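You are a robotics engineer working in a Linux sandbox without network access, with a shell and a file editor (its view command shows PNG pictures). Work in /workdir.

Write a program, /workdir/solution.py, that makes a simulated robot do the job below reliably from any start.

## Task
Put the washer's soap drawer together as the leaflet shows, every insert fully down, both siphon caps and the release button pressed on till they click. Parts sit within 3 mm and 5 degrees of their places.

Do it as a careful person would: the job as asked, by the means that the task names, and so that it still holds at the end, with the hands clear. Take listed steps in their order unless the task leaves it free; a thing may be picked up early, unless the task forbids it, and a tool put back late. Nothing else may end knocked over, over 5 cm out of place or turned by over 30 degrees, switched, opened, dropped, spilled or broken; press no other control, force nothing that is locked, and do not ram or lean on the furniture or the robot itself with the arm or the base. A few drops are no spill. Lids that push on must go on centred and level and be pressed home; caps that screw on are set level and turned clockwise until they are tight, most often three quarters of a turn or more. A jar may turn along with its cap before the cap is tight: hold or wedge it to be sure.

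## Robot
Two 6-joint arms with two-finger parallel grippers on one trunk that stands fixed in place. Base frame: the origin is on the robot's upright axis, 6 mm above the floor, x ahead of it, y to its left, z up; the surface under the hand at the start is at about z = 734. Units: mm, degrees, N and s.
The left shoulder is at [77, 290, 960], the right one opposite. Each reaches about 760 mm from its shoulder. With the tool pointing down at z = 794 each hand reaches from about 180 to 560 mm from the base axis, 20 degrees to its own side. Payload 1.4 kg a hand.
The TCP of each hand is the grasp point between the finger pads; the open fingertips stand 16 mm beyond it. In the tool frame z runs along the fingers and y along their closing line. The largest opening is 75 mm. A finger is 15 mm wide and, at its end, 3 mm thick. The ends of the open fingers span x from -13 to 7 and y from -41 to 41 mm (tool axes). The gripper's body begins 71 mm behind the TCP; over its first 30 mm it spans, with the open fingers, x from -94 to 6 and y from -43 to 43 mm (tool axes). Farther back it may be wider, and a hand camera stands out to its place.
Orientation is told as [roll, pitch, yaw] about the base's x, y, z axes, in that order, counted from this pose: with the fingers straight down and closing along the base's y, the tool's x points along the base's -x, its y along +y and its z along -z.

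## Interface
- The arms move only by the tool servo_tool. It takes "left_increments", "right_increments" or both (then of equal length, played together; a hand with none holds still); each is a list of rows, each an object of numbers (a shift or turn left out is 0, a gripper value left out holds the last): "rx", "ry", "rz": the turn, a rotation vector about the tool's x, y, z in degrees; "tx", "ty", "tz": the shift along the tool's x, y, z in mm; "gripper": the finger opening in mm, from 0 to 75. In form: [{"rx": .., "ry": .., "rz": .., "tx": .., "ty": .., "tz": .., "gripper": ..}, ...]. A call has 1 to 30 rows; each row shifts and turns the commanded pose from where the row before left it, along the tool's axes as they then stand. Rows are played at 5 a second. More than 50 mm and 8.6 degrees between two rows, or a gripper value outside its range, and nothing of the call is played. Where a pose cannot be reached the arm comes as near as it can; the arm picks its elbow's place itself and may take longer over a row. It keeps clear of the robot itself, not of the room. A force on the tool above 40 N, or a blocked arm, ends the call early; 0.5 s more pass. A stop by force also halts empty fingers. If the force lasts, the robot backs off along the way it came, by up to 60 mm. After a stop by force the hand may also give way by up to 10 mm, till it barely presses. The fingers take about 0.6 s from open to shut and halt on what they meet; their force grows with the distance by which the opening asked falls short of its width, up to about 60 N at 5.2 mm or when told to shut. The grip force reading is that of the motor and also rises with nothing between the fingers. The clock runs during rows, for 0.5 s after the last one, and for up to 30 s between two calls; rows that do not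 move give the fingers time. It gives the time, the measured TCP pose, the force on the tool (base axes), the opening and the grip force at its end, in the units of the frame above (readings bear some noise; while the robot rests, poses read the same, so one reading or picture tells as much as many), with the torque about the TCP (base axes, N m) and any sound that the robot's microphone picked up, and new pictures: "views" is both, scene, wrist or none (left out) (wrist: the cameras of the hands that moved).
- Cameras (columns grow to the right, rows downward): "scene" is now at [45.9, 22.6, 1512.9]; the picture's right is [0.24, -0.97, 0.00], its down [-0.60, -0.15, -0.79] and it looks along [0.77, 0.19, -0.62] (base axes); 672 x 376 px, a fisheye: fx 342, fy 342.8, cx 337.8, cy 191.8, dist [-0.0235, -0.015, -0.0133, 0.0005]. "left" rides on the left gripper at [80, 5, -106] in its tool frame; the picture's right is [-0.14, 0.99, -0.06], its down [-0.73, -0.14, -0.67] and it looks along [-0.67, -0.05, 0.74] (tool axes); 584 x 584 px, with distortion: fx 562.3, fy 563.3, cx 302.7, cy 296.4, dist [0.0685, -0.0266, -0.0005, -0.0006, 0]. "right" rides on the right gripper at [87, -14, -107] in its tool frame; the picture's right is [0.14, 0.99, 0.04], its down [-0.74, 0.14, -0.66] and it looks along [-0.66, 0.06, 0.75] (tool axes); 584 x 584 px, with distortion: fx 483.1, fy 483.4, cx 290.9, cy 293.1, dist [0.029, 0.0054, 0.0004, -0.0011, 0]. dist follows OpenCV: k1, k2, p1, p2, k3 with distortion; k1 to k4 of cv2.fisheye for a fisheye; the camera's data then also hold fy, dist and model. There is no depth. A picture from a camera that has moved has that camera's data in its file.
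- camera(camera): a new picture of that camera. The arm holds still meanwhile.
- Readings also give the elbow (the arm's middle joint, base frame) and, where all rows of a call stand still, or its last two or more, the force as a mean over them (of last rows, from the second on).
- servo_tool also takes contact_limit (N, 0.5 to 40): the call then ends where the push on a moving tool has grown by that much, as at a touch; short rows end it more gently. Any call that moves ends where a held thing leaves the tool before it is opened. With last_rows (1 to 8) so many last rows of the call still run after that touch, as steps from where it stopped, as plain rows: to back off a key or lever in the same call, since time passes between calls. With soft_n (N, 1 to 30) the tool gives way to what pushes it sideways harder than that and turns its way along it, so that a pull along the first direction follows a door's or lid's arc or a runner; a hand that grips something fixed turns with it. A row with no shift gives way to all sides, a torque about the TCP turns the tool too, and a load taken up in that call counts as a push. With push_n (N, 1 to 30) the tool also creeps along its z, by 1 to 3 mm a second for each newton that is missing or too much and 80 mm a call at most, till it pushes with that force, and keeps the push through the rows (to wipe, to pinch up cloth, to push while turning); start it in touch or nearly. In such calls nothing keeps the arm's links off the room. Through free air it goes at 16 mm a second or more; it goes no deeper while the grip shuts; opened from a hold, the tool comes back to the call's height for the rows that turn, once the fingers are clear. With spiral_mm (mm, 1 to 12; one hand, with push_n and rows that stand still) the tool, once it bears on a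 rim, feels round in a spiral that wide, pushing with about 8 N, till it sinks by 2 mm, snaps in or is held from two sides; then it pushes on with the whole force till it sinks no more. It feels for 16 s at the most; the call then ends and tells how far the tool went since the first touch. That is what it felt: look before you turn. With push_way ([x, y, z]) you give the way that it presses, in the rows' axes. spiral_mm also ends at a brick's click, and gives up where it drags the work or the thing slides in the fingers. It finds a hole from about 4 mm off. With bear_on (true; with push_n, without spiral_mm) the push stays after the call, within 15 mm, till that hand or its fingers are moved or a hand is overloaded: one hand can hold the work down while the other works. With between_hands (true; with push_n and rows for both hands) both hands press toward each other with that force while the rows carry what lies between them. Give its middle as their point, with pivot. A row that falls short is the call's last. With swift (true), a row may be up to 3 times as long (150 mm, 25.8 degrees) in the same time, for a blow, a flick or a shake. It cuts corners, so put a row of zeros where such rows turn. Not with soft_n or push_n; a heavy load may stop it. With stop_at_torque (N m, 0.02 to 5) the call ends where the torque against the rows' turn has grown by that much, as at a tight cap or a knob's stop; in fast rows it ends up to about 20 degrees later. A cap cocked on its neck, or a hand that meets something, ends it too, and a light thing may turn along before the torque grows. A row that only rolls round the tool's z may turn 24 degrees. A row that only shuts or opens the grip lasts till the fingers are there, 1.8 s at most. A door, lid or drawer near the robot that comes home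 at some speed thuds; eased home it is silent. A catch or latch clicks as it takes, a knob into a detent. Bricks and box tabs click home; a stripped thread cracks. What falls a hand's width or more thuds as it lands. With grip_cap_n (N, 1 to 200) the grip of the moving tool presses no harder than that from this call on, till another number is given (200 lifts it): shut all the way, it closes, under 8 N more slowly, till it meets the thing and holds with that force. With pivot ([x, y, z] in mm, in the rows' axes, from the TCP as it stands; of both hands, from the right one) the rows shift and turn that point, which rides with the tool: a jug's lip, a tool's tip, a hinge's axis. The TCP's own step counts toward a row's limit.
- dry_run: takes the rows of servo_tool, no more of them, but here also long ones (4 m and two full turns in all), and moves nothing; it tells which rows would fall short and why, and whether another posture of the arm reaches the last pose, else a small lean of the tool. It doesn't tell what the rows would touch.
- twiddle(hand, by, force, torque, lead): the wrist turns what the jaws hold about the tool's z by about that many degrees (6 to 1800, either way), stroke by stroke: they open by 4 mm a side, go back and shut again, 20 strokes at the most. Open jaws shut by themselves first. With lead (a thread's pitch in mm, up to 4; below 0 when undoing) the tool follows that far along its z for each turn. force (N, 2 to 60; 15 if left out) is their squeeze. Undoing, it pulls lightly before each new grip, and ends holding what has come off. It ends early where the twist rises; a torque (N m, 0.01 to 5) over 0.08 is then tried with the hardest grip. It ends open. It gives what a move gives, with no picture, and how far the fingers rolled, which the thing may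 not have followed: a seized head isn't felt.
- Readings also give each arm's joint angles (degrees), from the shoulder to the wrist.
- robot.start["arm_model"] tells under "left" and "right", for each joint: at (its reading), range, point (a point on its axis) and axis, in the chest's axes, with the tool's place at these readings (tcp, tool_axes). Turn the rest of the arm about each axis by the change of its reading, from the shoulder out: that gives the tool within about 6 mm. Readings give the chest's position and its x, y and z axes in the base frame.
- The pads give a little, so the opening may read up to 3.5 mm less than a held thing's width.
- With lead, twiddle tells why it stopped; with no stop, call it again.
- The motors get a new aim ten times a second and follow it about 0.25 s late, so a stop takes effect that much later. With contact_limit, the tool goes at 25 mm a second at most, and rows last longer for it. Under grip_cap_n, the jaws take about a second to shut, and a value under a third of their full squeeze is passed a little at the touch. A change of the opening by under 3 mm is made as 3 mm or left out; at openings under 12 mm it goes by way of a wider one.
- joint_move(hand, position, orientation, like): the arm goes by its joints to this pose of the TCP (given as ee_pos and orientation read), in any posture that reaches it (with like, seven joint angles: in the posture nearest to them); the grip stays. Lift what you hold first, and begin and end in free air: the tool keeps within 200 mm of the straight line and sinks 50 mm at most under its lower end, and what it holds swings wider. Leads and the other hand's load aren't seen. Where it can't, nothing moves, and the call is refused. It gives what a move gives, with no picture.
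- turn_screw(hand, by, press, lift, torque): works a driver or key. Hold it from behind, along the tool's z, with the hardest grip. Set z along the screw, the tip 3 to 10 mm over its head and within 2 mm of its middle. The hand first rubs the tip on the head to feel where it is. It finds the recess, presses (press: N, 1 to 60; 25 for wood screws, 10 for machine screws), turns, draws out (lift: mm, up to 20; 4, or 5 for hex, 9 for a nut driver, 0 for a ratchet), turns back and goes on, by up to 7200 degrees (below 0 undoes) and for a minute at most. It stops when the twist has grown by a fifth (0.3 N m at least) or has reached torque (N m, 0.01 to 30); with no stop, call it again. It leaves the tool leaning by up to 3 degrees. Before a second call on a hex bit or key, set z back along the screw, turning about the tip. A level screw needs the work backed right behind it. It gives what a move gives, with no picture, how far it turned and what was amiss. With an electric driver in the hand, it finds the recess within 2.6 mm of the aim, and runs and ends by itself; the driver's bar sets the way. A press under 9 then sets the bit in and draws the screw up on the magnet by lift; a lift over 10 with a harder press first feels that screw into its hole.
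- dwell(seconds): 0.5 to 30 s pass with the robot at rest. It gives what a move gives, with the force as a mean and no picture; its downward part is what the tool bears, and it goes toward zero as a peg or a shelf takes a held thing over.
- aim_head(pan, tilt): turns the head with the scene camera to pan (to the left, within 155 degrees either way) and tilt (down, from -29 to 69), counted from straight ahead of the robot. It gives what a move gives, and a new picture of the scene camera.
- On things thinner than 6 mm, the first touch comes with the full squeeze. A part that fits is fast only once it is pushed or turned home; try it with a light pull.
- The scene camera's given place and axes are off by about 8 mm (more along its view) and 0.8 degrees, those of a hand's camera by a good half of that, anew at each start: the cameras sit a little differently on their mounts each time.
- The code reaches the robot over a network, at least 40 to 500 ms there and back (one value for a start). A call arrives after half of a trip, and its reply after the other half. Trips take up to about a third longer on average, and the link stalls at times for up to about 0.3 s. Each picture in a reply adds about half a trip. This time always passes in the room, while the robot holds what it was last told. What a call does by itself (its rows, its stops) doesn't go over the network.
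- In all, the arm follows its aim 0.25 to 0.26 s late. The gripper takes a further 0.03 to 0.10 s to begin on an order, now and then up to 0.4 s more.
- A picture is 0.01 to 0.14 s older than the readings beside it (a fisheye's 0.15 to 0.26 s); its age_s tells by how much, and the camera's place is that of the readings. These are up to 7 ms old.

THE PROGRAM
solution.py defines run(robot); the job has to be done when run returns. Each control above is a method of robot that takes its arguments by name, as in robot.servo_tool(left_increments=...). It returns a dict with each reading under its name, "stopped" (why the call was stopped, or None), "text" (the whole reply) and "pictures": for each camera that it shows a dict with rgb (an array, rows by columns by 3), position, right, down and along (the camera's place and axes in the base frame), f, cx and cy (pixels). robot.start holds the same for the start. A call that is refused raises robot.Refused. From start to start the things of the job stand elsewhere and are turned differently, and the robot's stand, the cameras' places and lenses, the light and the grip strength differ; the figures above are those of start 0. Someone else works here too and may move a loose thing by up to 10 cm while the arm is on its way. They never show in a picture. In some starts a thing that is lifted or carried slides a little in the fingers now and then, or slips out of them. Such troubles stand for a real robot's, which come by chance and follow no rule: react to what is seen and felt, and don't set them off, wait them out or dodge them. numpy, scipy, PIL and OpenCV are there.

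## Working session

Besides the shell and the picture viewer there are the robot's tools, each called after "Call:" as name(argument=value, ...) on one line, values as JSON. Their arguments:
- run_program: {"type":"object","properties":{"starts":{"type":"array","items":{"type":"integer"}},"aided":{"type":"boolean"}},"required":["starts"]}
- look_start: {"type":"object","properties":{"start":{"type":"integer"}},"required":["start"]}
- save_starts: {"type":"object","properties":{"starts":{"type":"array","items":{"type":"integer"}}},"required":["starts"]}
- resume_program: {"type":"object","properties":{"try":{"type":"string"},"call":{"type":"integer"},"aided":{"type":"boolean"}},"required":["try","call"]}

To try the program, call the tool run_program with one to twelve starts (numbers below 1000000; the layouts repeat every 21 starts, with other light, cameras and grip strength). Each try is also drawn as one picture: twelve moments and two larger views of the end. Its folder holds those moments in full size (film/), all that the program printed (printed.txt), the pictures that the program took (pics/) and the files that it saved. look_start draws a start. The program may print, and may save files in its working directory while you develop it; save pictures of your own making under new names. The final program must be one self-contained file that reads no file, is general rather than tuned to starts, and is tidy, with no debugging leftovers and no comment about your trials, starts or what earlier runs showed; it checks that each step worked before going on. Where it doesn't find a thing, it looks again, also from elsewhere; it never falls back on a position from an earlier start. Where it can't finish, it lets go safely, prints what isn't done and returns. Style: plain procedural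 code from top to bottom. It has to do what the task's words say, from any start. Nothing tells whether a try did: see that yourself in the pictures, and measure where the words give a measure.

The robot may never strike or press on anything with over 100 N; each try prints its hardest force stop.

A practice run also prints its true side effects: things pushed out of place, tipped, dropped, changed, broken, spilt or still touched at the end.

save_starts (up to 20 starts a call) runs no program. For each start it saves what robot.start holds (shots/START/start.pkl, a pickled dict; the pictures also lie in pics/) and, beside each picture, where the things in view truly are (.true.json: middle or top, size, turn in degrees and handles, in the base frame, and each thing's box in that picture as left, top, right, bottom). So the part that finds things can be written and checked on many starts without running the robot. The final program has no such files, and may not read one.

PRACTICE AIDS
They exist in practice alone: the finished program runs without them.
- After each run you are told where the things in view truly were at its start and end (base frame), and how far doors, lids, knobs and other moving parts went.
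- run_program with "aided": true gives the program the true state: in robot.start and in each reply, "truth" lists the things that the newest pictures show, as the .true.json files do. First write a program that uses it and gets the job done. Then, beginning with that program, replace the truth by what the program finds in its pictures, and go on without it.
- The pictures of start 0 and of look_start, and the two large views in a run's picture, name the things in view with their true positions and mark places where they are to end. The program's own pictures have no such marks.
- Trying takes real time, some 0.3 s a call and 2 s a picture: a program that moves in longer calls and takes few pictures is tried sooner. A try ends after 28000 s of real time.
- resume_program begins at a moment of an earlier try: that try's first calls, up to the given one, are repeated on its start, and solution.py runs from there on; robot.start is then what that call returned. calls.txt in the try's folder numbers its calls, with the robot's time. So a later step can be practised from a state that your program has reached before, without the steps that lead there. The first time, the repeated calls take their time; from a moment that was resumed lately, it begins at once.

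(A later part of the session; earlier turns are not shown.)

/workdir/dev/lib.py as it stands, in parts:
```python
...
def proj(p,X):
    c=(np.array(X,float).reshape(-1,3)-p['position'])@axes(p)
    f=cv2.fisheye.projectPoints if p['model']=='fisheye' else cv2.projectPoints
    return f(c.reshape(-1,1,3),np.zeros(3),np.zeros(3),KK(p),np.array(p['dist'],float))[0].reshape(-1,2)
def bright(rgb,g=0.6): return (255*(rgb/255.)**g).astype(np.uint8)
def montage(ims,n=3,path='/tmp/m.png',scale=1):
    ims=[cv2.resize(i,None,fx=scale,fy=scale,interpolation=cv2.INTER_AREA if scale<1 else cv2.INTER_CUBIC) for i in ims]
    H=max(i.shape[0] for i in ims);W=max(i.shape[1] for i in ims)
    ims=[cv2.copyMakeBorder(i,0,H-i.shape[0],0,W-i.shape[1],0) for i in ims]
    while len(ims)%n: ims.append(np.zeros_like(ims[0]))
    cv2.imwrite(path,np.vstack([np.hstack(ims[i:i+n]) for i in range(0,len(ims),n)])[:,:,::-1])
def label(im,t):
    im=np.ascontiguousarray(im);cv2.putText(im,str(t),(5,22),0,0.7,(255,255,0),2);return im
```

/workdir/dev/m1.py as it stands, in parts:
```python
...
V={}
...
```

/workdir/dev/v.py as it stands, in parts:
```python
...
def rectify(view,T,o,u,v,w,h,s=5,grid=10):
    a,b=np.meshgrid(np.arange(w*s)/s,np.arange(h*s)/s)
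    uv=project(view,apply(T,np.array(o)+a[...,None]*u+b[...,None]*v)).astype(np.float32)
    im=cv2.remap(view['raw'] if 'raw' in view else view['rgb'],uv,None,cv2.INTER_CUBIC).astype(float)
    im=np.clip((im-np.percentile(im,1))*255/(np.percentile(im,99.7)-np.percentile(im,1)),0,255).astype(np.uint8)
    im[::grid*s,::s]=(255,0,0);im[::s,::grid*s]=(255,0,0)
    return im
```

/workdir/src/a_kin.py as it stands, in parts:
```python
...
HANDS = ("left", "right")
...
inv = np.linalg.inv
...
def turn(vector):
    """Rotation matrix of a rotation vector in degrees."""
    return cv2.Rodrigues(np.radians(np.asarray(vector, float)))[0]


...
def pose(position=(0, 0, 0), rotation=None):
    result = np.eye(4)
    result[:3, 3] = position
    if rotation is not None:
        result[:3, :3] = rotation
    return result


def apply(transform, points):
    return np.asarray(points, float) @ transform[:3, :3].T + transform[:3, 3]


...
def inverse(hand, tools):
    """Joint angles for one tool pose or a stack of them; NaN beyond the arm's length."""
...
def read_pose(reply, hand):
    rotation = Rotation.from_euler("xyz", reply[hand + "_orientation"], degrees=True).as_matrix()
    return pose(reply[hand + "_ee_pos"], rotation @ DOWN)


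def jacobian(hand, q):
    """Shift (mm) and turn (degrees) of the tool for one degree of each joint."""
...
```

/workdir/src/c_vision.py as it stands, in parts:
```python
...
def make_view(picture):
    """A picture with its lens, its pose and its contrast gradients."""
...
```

```bash
cd /workdir && cat > /tmp/a.py <<'E'
exec(open('/workdir/dev/v.py').read())
LG=pickle.load(open('runs/009_start21/log.pkl','rb'))
h='right'
for j in (3,4):
  S=[l for l in LG if l[0]=='j%d'%j];q0=inverse(h,S[-1][2])
  for l in S[:45 if j==3 else 30]:
    r=l[3];q=inverse(h,read_pose(r,h));J=jacobian(h,q);J[:3]*=.0573
    print('%5.2f'%(inverse(h,l[2])-q0)[j],(q-q0)[:5],(q-q0)[:3]+np.degrees(-J[:3,:3].T@r[h+'_ft_force']/80),(q-q0)[3:]+np.degrees(-J[3:,3:].T@r[h+'_torque']/10))
E
python /tmp/a.py
```

```text
 0.08 [ 0.11 -0.75 -0.71  0.5   0.47] [ 0.42 -0.49 -0.57] [0.14 0.52 0.37]
 0.16 [ 0.14 -0.78 -0.38  0.4   0.49] [ 0.24 -0.24  0.1 ] [0.07 0.33 0.2 ]
 0.24 [ 0.14 -0.78 -0.38  0.4   0.49] [-0.05 -0.51 -0.06] [0.07 0.4  0.54]
 0.32 [ 0.14 -0.72 -0.46  0.51  0.5 ] [-0.01 -1.3  -1.67] [0.49 0.25 0.22]
 0.40 [ 0.14 -0.72 -0.46  0.51  0.5 ] [ 0.4  -1.03 -1.49] [0.84 0.34 0.39]
 0.48 [ 0.15 -0.7  -0.5   0.54  0.5 ] [ 0.21 -0.88 -0.98] [0.7  0.31 0.38]
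 0.56 [ 0.15 -0.7  -0.5   0.54  0.5 ] [ 0.29 -0.54 -0.69] [0.49 0.46 0.35]
 0.64 [ 0.17 -0.68 -0.57  0.58  0.5 ] [ 0.07 -0.6  -0.64] [0.46 0.32 0.18]
 0.72 [ 0.17 -0.68 -0.57  0.58  0.5 ] [ 0.24 -0.25 -0.24] [0.59 0.32 0.18]
 0.80 [ 0.13 -0.7  -0.45  0.68  0.53] [ 0.05 -0.72 -0.86] [0.83 0.33 0.34]
 0.88 [ 0.15 -0.7  -0.45  0.68  0.53] [ 0.35 -0.94 -1.1 ] [0.91 0.38 0.07]
 0.96 [ 0.15 -0.7  -0.45  0.68  0.53] [ 0.54 -0.62 -0.86] [0.78 0.28 0.26]
 1.04 [ 0.15 -0.7  -0.44  0.77  0.54] [ 0.16 -0.95 -1.15] [1.03 0.38 0.25]
 1.12 [ 0.16 -0.69 -0.48  0.8   0.54] [-0.09 -0.96 -0.84] [0.68 0.4  0.41]
 1.20 [ 0.18 -0.78 -0.35  0.97  0.46] [-0.25 -1.08 -0.95] [1.   0.24 0.23]
 1.28 [ 0.18 -0.7  -0.48  1.13  0.47] [ 0.1  -0.58 -1.11] [1.49 0.09 0.13]
 1.36 [ 0.18 -0.68 -0.54  1.26  0.48] [ 0.3  -0.83 -1.32] [1.54 0.53 0.24]
 1.44 [ 0.16 -0.7  -0.53  1.27  0.48] [ 0.33 -0.79 -0.82] [1.4  0.32 0.23]
 1.52 [ 0.16 -0.75 -0.37  1.77  0.47] [-0.11 -1.57 -1.94] [1.94 0.49 0.46]
 1.60 [ 0.19 -0.67 -0.51  1.92  0.48] [ 0.16 -1.3  -1.76] [2.03 0.36 0.21]
 1.60 [ 0.19 -0.67 -0.51  1.92  0.48] [ 0.16 -1.17 -1.69] [2.   0.54 0.18]
 1.60 [ 0.19 -0.67 -0.51  1.92  0.48] [ 0.16 -1.2  -1.78] [2.06 0.33 0.34]
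 1.60 [ 0.19 -0.67 -0.51  1.92  0.48] [ 0.19 -1.62 -2.21] [2.   0.43 0.32]
 1.52 [ 0.19 -0.67 -0.51  1.92  0.48] [ 0.04 -1.03 -1.59] [2.13 0.28 0.17]
 1.44 [ 0.19 -0.67 -0.51  1.92  0.48] [ 0.37 -1.44 -1.85] [2.08 0.3  0.46]
 1.36 [ 0.19 -0.67 -0.51  1.92  0.48] [ 0.2  -1.07 -1.7 ] [2.03 0.27 0.46]
 1.28 [ 0.22 -0.64 -0.54  1.93  0.48] [ 0.24 -1.42 -1.86] [1.93 0.43 0.18]
 1.20 [ 0.22 -0.64 -0.54  1.93  0.48] [ 0.22 -1.22 -1.68] [2.   0.41 0.18]
 1.12 [ 0.22 -0.64 -0.54  1.93  0.48] [ 0.33 -1.27 -1.73] [2.   0.44 0.41]
 1.04 [ 0.22 -0.64 -0.54  1.93  0.48] [ 0.39 -1.37 -1.8 ] [2.03 0.26 0.38]
 0.96 [ 0.19 -0.53 -0.69  1.87  0.47] [ 0.29 -1.09 -1.96] [2.05 0.24 0.48]
 0.88 [ 0.2  -0.54 -0.73  1.52  0.42] [ 0.26 -0.29 -0.75] [1.48 0.1  0.3 ]
 0.80 [ 0.2  -0.54 -0.73  1.52  0.42] [ 0.31 -0.23 -0.61] [1.37 0.16 0.18]
 0.72 [ 0.2  -0.54 -0.73  1.52  0.42] [ 0.17 -0.3  -0.93] [1.37 0.19 0.35]
 0.64 [ 0.19 -0.55 -0.69  1.49  0.42] [ 0.26 -0.71 -1.24] [1.41 0.3  0.4 ]
 0.56 [ 0.19 -0.55 -0.69  1.49  0.42] [ 0.17 -0.84 -1.4 ] [1.37 0.11 0.2 ]
 0.48 [ 0.19 -0.55 -0.69  1.49  0.42] [ 0.36 -0.47 -1.22] [1.39 0.22 0.41]
 0.40 [ 0.16 -0.6  -0.65  1.29  0.49] [-0.   -0.53 -0.82] [0.98 0.19 0.42]
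 0.32 [ 0.15 -0.57 -0.7   1.31  0.49] [ 0.14 -0.48 -0.99] [1.13 0.2  0.43]
 0.24 [ 0.15 -0.57 -0.68  1.29  0.49] [ 0.26 -1.07 -1.58] [1.27 0.24 0.25]
 0.16 [ 0.15 -0.57 -0.68  1.29  0.49] [ 0.07 -0.93 -1.64] [1.09 0.14 0.55]
 0.08 [ 0.22 -0.61 -0.56  1.01  0.47] [ 0.22 -0.54 -0.78] [0.68 0.33 0.32]
 0.00 [ 0.18 -0.59 -0.62  1.05  0.46] [-0.06 -0.82 -1.01] [0.82 0.23 0.16]
-0.08 [ 0.17 -0.6  -0.57  1.02  0.46] [ 0.2  -0.69 -1.22] [1.02 0.26 0.05]
-0.16 [ 0.17 -0.6  -0.57  1.02  0.46] [ 0.36 -0.98 -1.44] [0.92 0.27 0.4 ]
 0.08 [ 0.12 -0.56 -0.55 -0.46  0.5 ] [ 0.03 -0.27 -0.4 ] [-0.46  0.47  0.34]
 0.16 [ 0.12 -0.58 -0.5  -0.49  0.5 ] [-0.03 -0.45 -0.43] [-0.38  0.27  0.38]
 0.24 [ 0.12 -0.58 -0.5  -0.49  0.5 ] [ 0.07 -0.41 -0.25] [-0.49  0.45  0.28]
 0.32 [ 0.12 -0.58 -0.5  -0.49  0.5 ] [-0.03 -0.52 -0.39] [-0.33  0.53  0.27]
 0.40 [ 0.15 -0.52 -0.61 -0.33  0.51] [ 0.06 -0.41 -0.79] [-0.1   0.25  0.24]
 0.48 [ 0.14 -0.54 -0.62 -0.1   0.53] [ 0.04 -0.35 -0.67] [0.07 0.54 0.37]
 0.56 [ 0.14 -0.4  -0.8   0.13  0.56] [-0.13 -0.96 -1.93] [0.3  0.57 0.41]
 0.64 [ 0.15 -0.42 -0.75  0.1   0.55] [ 0.04 -1.01 -1.88] [0.18 0.65 0.39]
 0.72 [ 0.17 -0.43 -0.77  0.13  0.55] [ 0.14 -0.45 -1.11] [0.26 0.41 0.41]
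 0.80 [ 0.17 -0.43 -0.77  0.13  0.55] [-0.08 -0.44 -1.22] [0.35 0.55 0.15]
 0.88 [ 0.17 -0.43 -0.77  0.13  0.55] [-0.18 -0.68 -1.51] [0.22 0.83 0.27]
 0.96 [ 0.17 -0.43 -0.77  0.13  0.55] [ 0.21 -0.47 -1.36] [0.43 0.57 0.38]
 1.04 [ 0.13 -0.52 -0.64 -0.02  0.63] [ 0.22 -0.19 -0.18] [-0.1   0.87  0.16]
 1.12 [ 0.14 -0.4  -0.83  0.15  0.64] [ 0.27  0.09 -0.23] [-0.03  0.75  0.47]
 1.20 [ 0.1  -0.58 -0.08 -0.13  0.7 ] [-0.25 -0.39  0.35] [-0.26  0.82  0.48]
 1.28 [ 0.12 -0.55 -0.07 -0.07  0.71] [ 0.12 -0.34  0.08] [-0.07  0.88  0.05]
 1.36 [ 0.13 -0.54 -0.1  -0.05  0.61] [-0.09 -0.17  0.12] [-0.15  0.78  0.33]
 1.44 [ 0.15 -0.53 -0.1  -0.04  0.6 ] [ 0.09 -0.19  0.  ] [-0.15  0.78  0.3 ]
 1.52 [ 0.1  -0.51 -0.09 -0.04  1.1 ] [ 0.15 -0.86 -1.06] [0.09 1.3  0.08]
 1.60 [ 0.11 -0.5  -0.11 -0.03  1.1 ] [ 0.16 -1.04 -1.19] [-0.06  1.42  0.45]
 1.60 [ 0.11 -0.5  -0.11 -0.03  1.1 ] [ 0.14 -1.23 -1.27] [0.3  1.57 0.25]
 1.60 [ 0.11 -0.5  -0.11 -0.03  1.1 ] [ 0.06 -0.97 -0.94] [0.38 1.55 0.25]
 1.60 [ 0.11 -0.5  -0.11 -0.03  1.1 ] [-0.26 -0.89 -1.13] [0.12 1.28 0.24]
 1.52 [ 0.11 -0.5  -0.11 -0.03  1.1 ] [ 0.06 -0.86 -0.98] [0.15 1.36 0.23]
 1.44 [ 0.1  -0.51 -0.09 -0.04  1.1 ] [-0.17 -0.9  -0.76] [0.19 1.06 0.59]
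 1.36 [ 0.07 -0.53 -0.06 -0.06  1.21] [ 0.06 -0.51 -0.48] [-0.15  1.46  0.27]
 1.28 [ 0.11 -0.47 -0.18  0.02  1.12] [-0.   -0.34 -0.17] [-0.04  1.34  0.45]
 1.20 [ 0.09 -0.46 -0.21  0.03  1.12] [-0.05 -0.23  0.13] [-0.1   1.22  0.37]
 1.12 [ 0.09 -0.46 -0.21  0.03  1.12] [-0.22 -0.45 -0.11] [0.02 1.25 0.49]
 1.04 [ 0.09 -0.46 -0.21  0.03  1.12] [-0.31 -0.29 -0.15] [-0.13  1.17  0.5 ]
```

```bash
cd /workdir && cat > /tmp/a.py <<'E'
exec(open('/workdir/dev/v.py').read())
A=[l for l in pickle.load(open('runs/007_start0/log.pkl','rb')) if l[2] is not None]
h='right'
S=[l for l in A if l[1]==h]
for a,l in list(zip(S,S[1:]))[:42]:
    q0=inverse(h,a[2]);q1=inverse(h,l[2]);j=np.array(l[3][h+'_joint angles']);q=inverse(h,read_pose(l[3],h))
    print(q1[1:4].round(),(q1-q0).round(),q1-q,(j[[1,3,4]]-q[1:4]))
d=pickle.load(open('shots/0/start.pkl','rb'));print(d['arm_model']['right'])
E
python /tmp/a.py
```

```text
[24. 84. 63.] [ 71.  19. -16. -13.  -3. -51.] [-0.1   1.05 -0.99 -0.76 -0.43 -0.36] [ 0.01  0.02 -0.04]
[24. 84. 63.] [0. 0. 0. 0. 0. 0.] [-0.1   1.05 -0.99 -0.76 -0.43 -0.36] [ 0.01  0.02 -0.04]
[24. 84. 63.] [ 0.  0. -0.  0.  0. -0.] [-0.1   1.05 -0.99 -0.76 -0.43 -0.36] [ 0.01  0.02 -0.04]
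[38. 67. 70.] [-12.  14. -17.   7.  12.  82.] [-0.26  1.31 -1.09  0.7   0.85  0.78] [-0.01  0.07 -0.09]
[38. 67. 70.] [0. 0. 0. 0. 0. 0.] [-0.26  1.31 -1.09  0.7   0.85  0.78] [-0.01  0.07 -0.09]
[38. 67. 70.] [-0.  0.  0. -0.  0.  0.] [-0.26  1.31 -1.09  0.7   0.85  0.78] [-0.01  0.07 -0.09]
[47. 58. 74.] [  2.   9.  -8.   4.  -9. -47.] [ 0.35  1.24 -1.04  0.51 -0.82 -0.75] [-0.05 -0.02 -0.02]
[48. 62. 70.] [ 0.  0.  4. -4.  0.  0.] [ 0.34  1.56  0.15 -0.13 -0.64 -0.63] [ 0.02  0.07 -0.01]
[47. 58. 74.] [ 0. -0. -4.  4.  0. -0.] [ 0.36  1.19 -1.48  0.83 -0.67 -0.66] [-0.01  0.05  0.  ]
[41. 69. 70.] [-4. -6. 11. -5.  0. 49.] [-0.33 -1.76  0.62 -0.55 -0.43  0.93] [ 0.    0.13 -0.02]
[42. 73. 66.] [ 0.  1.  3. -4.  0.  0.] [-0.32 -0.98  1.29 -0.75 -0.45  0.72] [-0.01 -0.08  0.04]
[41. 69. 70.] [-0. -1. -3.  4.  0. -0.] [-0.3  -1.65 -0.7   0.34 -0.47  0.7 ] [ 0.11 -0.09  0.07]
[39. 73. 68.] [-1. -2.  3. -1.  0. 46.] [-0.22 -1.72  0.61 -0.41 -0.45  0.61] [ 0.06 -0.17  0.08]
[39. 75. 66.] [ 0.  0.  2. -2.  0.  0.] [-0.27 -1.23  0.55 -0.42 -0.48  0.56] [-0.03  0.02 -0.  ]
[39. 73. 68.] [ 0. -0. -2.  2.  0.  0.] [-0.22 -1.54 -1.16  0.42 -0.51  0.49] [-0.06  0.07 -0.08]
[58. 39. 83.] [   9.   19.  -33.   15.    0. -144.] [ 0.4   0.69  0.45 -0.52 -0.54 -0.8 ] [-0.01  0.03 -0.01]
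[57. 45. 78.] [ 0. -1.  6. -5.  0.  0.] [ 0.37 -0.1   1.61 -1.26 -0.55 -0.67] [ 0.06 -0.22  0.12]
[58. 39. 83.] [ 0.  1. -6.  5.  0. -0.] [ 0.35  0.67 -0.14 -0.06 -0.52 -0.64] [-0.02  0.05  0.06]
[44. 64. 72.] [ -6. -14.  25. -11.   0. -39.] [-0.29 -1.65  0.49 -0.34 -0.5  -0.83] [-0.02  0.08 -0.06]
[44. 65. 71.] [ 0.  0.  1. -1.  0.  0.] [-0.28 -1.56  0.61 -0.45 -0.53 -0.64] [ 0.01 -0.01  0.  ]
[44. 64. 72.] [ 0. -0. -1.  1.  0.  0.] [-0.28 -1.6  -0.01  0.12 -0.5  -0.64] [ 0.04 -0.02 -0.01]
[52. 49. 72.] [ 15.   8. -15.   0.  -7.  30.] [ 0.02  1.19 -0.47  0.18 -0.47  0.66] [ 0.07 -0.11  0.05]
[52. 53. 67.] [ 0. -0.  5. -5.  0.  0.] [-0.06  0.92  0.61 -0.62 -0.47  0.64] [-0.03  0.02  0.03]
[52. 49. 72.] [-0.  0. -5.  5.  0.  0.] [ 0.03  1.06 -1.2   0.63 -0.48  0.6 ] [-0.06  0.05 -0.09]
[54. 46. 74.] [-7.  2. -3.  2. 15. 96.] [-0.35  1.4  -1.04  0.62  0.93  0.86] [-0.02 -0.04  0.09]
[54. 51. 70.] [ 0. -0.  5. -5.  0.  0.] [-0.34  1.06  0.28 -0.49  0.69  0.64] [ 0.   -0.01  0.02]
[54. 46. 74.] [ 0.  0. -5.  5.  0.  0.] [-0.32  1.41 -1.46  0.62  0.72  0.59] [-0.01 -0.06 -0.01]
[30. 87. 63.] [-38. -24.  41. -12.  22.  38.] [ 0.09 -2.13  1.44 -0.88  1.06  0.56] [-0.09  0.17 -0.08]
[32. 90. 58.] [ 0.  1.  3. -5.  0.  0.] [ 0.16 -0.68  1.23 -0.94  0.99  0.46] [-0.1   0.09 -0.1 ]
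[30. 87. 63.] [ 0. -1. -3.  5.  0.  0.] [ 0.13 -1.46 -0.81  0.33  1.04  0.52] [-0.01  0.02  0.03]
[40. 76. 79.] [  3.   9. -11.  16. -32. -81.] [ 0.52  1.5  -1.4   0.97 -0.86 -0.94] [-0.01  0.02 -0.05]
[41. 80. 74.] [ 0.  2.  3. -5.  0.  0.] [ 0.49  1.35  0.22 -0.28 -0.8  -0.92] [ 0.02  0.01 -0.07]
[40. 76. 79.] [ 0. -2. -3.  5.  0.  0.] [ 0.4  -0.1  -0.75  0.62 -0.74 -0.86] [-0.01 -0.04  0.  ]
[32. 93. 68.] [-21.  -8.  17. -11.  24. -66.] [-0.32 -1.51  0.58 -0.43  0.83 -0.75] [ 0.04 -0.05  0.02]
[34. 96. 63.] [ 0.  2.  3. -5.  0.  0.] [-0.3   0.52  0.58 -0.48  0.81 -0.78] [-0.01  0.1  -0.09]
[32. 93. 68.] [ 0. -2. -3.  5.  0.  0.] [-0.34 -1.5  -0.69  0.39  0.85 -0.8 ] [-0.04  0.08 -0.06]
[-11. 135.  37.] [ 13. -43.  43. -32. -16.  73.] [ 0.71 -0.82  0.76 -0.78 -0.77  0.28] [ 0.07 -0.03  0.03]
[-11. 136.  35.] [ 0.  1.  1. -2.  0.  0.] [ 0.49 -0.3   0.65 -0.62 -0.64  0.26] [-0.   -0.03  0.05]
[-11. 135.  37.] [-0. -1. -1.  2.  0.  0.] [ 0.34 -0.86 -0.51  0.68 -0.61  0.27] [ 0.03 -0.1   0.09]
[ 16. 106.  61.] [  24.   28.  -30.   24.  -26. -114.] [ 0.47  0.94 -1.15  0.75 -0.64 -1.1 ] [ 0.03  0.03 -0.05]
[ 17. 107.  59.] [ 0.  0.  1. -1.  0.  0.] [ 0.46  0.94 -0.29 -0.22 -0.65 -1.04] [ 0.09 -0.05 -0.04]
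[ 16. 106.  61.] [ 0. -0. -1.  1.  0. -0.] [ 0.37  0.52 -1.16  0.69 -0.6  -0.74] [ 0.    0.02 -0.01]
{'at': [-32.42, 5.15, 0.0, 94.28, 80.48, 90.21, -31.75], 'range': [[-148.0, 173.0], [-88.0, 118.0], [0.0, 0.0], [2.0, 175.0], [-88.0, 88.0], [2.0, 178.0], [-118.0, 118.0]], 'point': [[60.0, -300.0, -40.9], [76.9, -310.7, 0.0], [76.9, -310.7, 0.0], [96.9, -323.4, 262.9], [309.2, -458.3, 282.0], [342.7, -479.5, 208.0], [309.3, -458.5, 172.7]], 'axis': [[0.0, 0.0, 1.0], [0.5361, 0.8442, 0.0], [0.0, 0.0, 0.0], [0.5361, 0.8442, 0.0], [0.5361, 0.8442, 0.0], [-0.8442, 0.5361, -0.0014], [-0.0008, -0.0039, -1.0]], 'slides': [False, False, False, False, False, False, False], 'tcp': [265.2, -458.5, 41.7], 'tool_axes': [[-0.9999, 0.0117, 0.0007], [0.0117, 0.9999, -0.0039], [-0.0008, -0.0039, -1.0]]}
```

```bash
cd /workdir && cat > /tmp/a.py <<'E'
exec(open('/workdir/dev/v.py').read())
ims=[]
for s in (1,2,5,6,8,11,14,18,20):
    d=pickle.load(open(f'shots/{s}/start.pkl','rb'));p=d['pictures']['scene']
    c=proj(p,[560,-80,780])[0].astype(int);x=np.clip(c[0]-190,0,672-380);y=np.clip(c[1]-140,0,376-250)
    ims.append(label(bright(p['rgb'])[y:y+250,x:x+380],s))
montage(ims,3,scale=1.3)
for s in range(0,21,2):
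    d=pickle.load(open(f'shots/{s}/start.pkl','rb'))
    print(s,*[(lambda T:(T[:3,3].round(),T[:3,2].round(2),round(d['pictures'][h]['f'])))(inv(read_pose(d,h))@make_view(d['pictures'][h])['pose']) for h in HANDS])
E
python /tmp/a.py
```

```text
0 (array([  79.,    5., -106.]), array([-0.67, -0.05,  0.74]), 562) (array([  87.,  -14., -107.]), array([-0.66,  0.06,  0.75]), 483)
2 (array([  78.,    8., -102.]), array([-0.54, -0.04,  0.84]), 582) (array([  86.,   -2., -106.]), array([-0.57,  0.07,  0.82]), 536)
4 (array([  85.,    5., -104.]), array([-0.57, -0.  ,  0.82]), 526) (array([  83.,  -11., -103.]), array([-0.6 , -0.01,  0.8 ]), 542)
6 (array([  78.,    7., -104.]), array([-0.62, -0.12,  0.77]), 450) (array([  79.,  -14., -104.]), array([-0.67, -0.  ,  0.74]), 517)
8 (array([  82.,    9., -107.]), array([-0.56, -0.  ,  0.83]), 535) (array([  75.,   -9., -102.]), array([-0.67,  0.1 ,  0.74]), 515)
10 (array([  81.,    2., -102.]), array([-0.56, -0.02,  0.83]), 476) (array([  81.,  -12., -102.]), array([-0.66,  0.  ,  0.75]), 542)
12 (array([  76.,    4., -104.]), array([-0.55, -0.1 ,  0.83]), 561) (array([  85.,  -11., -104.]), array([-0.63,  0.08,  0.77]), 567)
14 (array([  78.,    6., -107.]), array([-0.64, -0.05,  0.77]), 578) (array([  83.,   -7., -107.]), array([-0.66,  0.05,  0.75]), 487)
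16 (array([  78.,    3., -105.]), array([-0.67, -0.  ,  0.74]), 555) (array([  79.,  -11., -105.]), array([-0.59,  0.09,  0.8 ]), 541)
18 (array([  79.,    6., -104.]), array([-0.54,  0.01,  0.84]), 496) (array([  78.,  -12., -102.]), array([-0.61,  0.11,  0.79]), 539)
20 (array([  85.,    8., -105.]), array([-0.63, -0.11,  0.77]), 543) (array([  80.,  -12., -102.]), array([-0.59,  0.02,  0.81]), 548)
```

View /tmp/m.png

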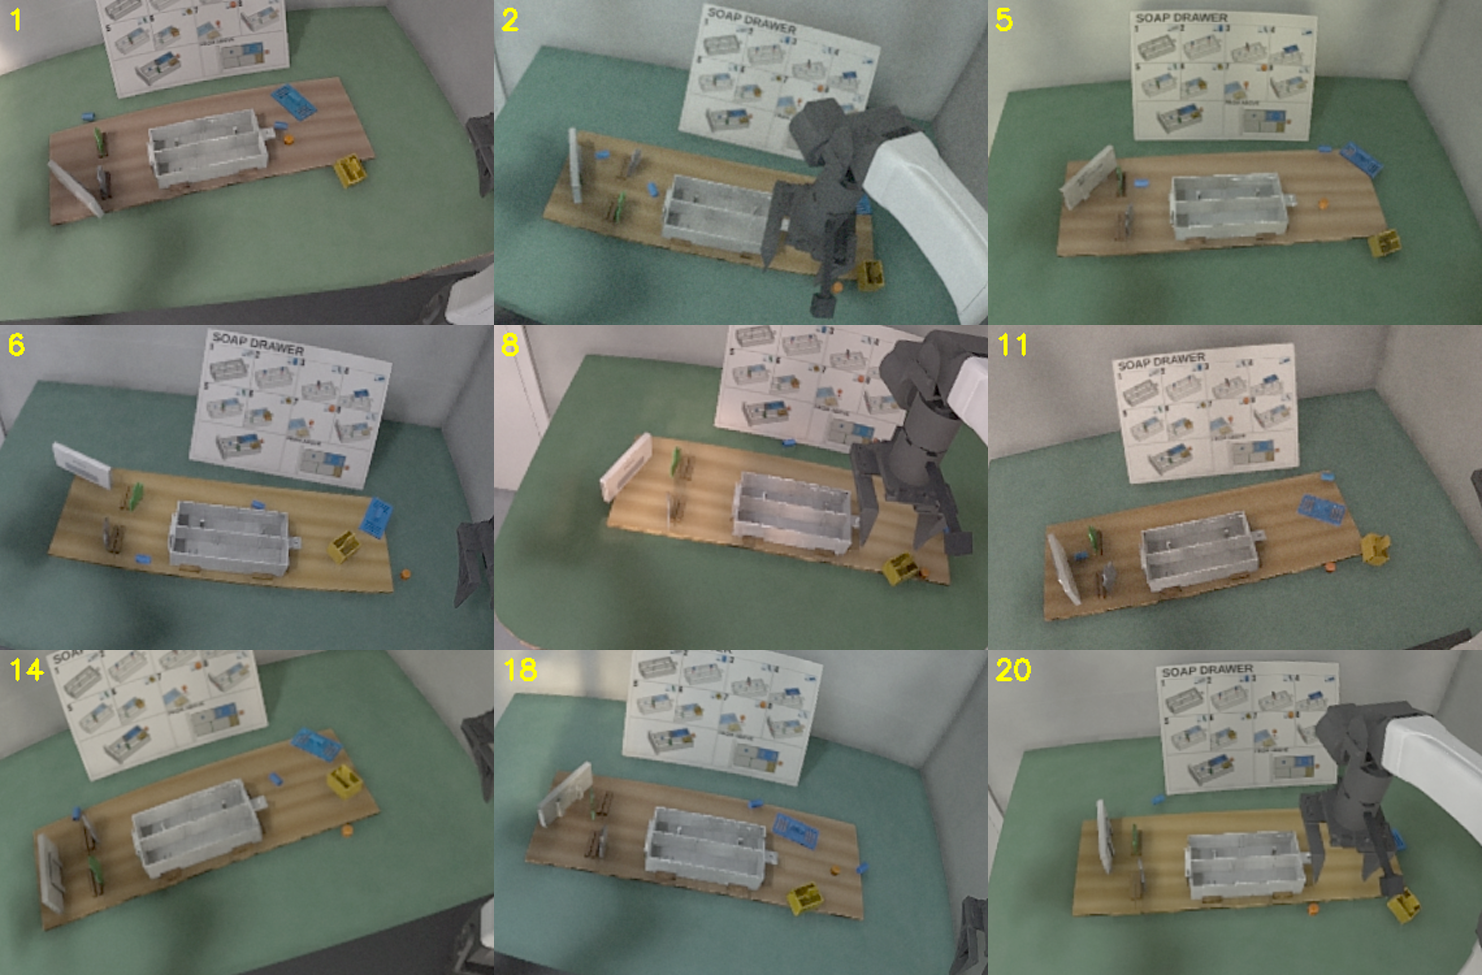

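```bash
cd /workdir && git init -q 2>/dev/null; mv src/c_vision.py src/b_vision.py; cat > /tmp/a.py <<'E'
__name__='x';exec(open('/workdir/dev/m1.py').read())
dp=pickle.load(open('dev/dp3.pkl','rb'))
ims=[]
for s in range(21):
    T={t['name']:t for c in ['scene','left','right'] for t in json.load(open(f'shots/{s}/pics/000_{c}.true.json'))['things']}
    if 'soap drawer' not in T: continue
    D=pose(T['soap drawer']['centre'],turn(Z*T['soap drawer']['yaw']))@pose((-11.5,0,-24))
    print(s,*[apply(inv(D),T[n]['centre'])[:2].round() for n in('drawer work board','green liquid gate','grey divider','front panel','blue grille','yellow strainer')])
    if s in (2,8,20):
        p=pickle.load(open(f'shots/{s}/start.pkl','rb'))['pictures']['scene'];v=make_view(p);v['raw']=p['rgb']
        ims.append(rectify(v,D,(-300,170,12),X,-Y,210,260,2,50))
D=pose([448.8,-3,745],turn(Z*-86.3))
for i in (34,36,37,38,39): ims.append(rectify(V[i],D,(-300,170,14),X,-Y,210,260,2,50))
montage(ims,4,scale=.9)
E
python /tmp/a.py
```

```text
0 [ 0. 40.] [-199.  -15.] [-220.   81.] [-334.   94.] [328.  75.] [284. -75.]
2 [ 1. 41.] [-199.  -23.] [-198.   87.] [-313.   45.] [317. 127.] [329. -78.]
3 [-0. 40.] [-197.   73.] [-241.  -25.] [-311.  103.] [262.  87.] [305.  -1.]
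4 [ 0. 40.] [-203.   66.] [-240.  -28.] [-287.  -21.] [250.  41.] [345. -40.]
7 [ 1. 41.] [-220.  -24.] [-199.   86.] [-314.  -46.] [286.  74.] [391. -25.]
8 [ 0. 40.] [-244.   79.] [-236.  -41.] [-338.   43.] [320. 121.] [224. -77.]
9 [-0. 40.] [-197.   96.] [-241.  -15.] [-336.   21.] [324.  57.] [187.  -4.]
10 [ 0. 40.] [-203.  -10.] [-239.   74.] [-287.  -60.] [346. 118.] [ 191. -108.]
12 [ 0. 39.] [-219.  -26.] [-197.   74.] [-327.  -72.] [280.  60.] [ 183. -108.]
13 [-0. 40.] [-221.   78.] [-220.  -27.] [-275.  -57.] [281.  84.] [ 297. -113.]
15 [-0. 40.] [-198.   90.] [-242.  -35.] [-340.   45.] [318. 170.] [209. -75.]
16 [-1. 39.] [-220.   81.] [-221.  -24.] [-291.  -58.] [326. 138.] [195.  -6.]
17 [-0. 40.] [-221.   79.] [-199.  -45.] [-258.  -39.] [322.  70.] [199.  -8.]
20 [-0. 39.] [-220.   80.] [-203.  -13.] [-283.   85.] [329.  50.] [ 327. -117.]
```

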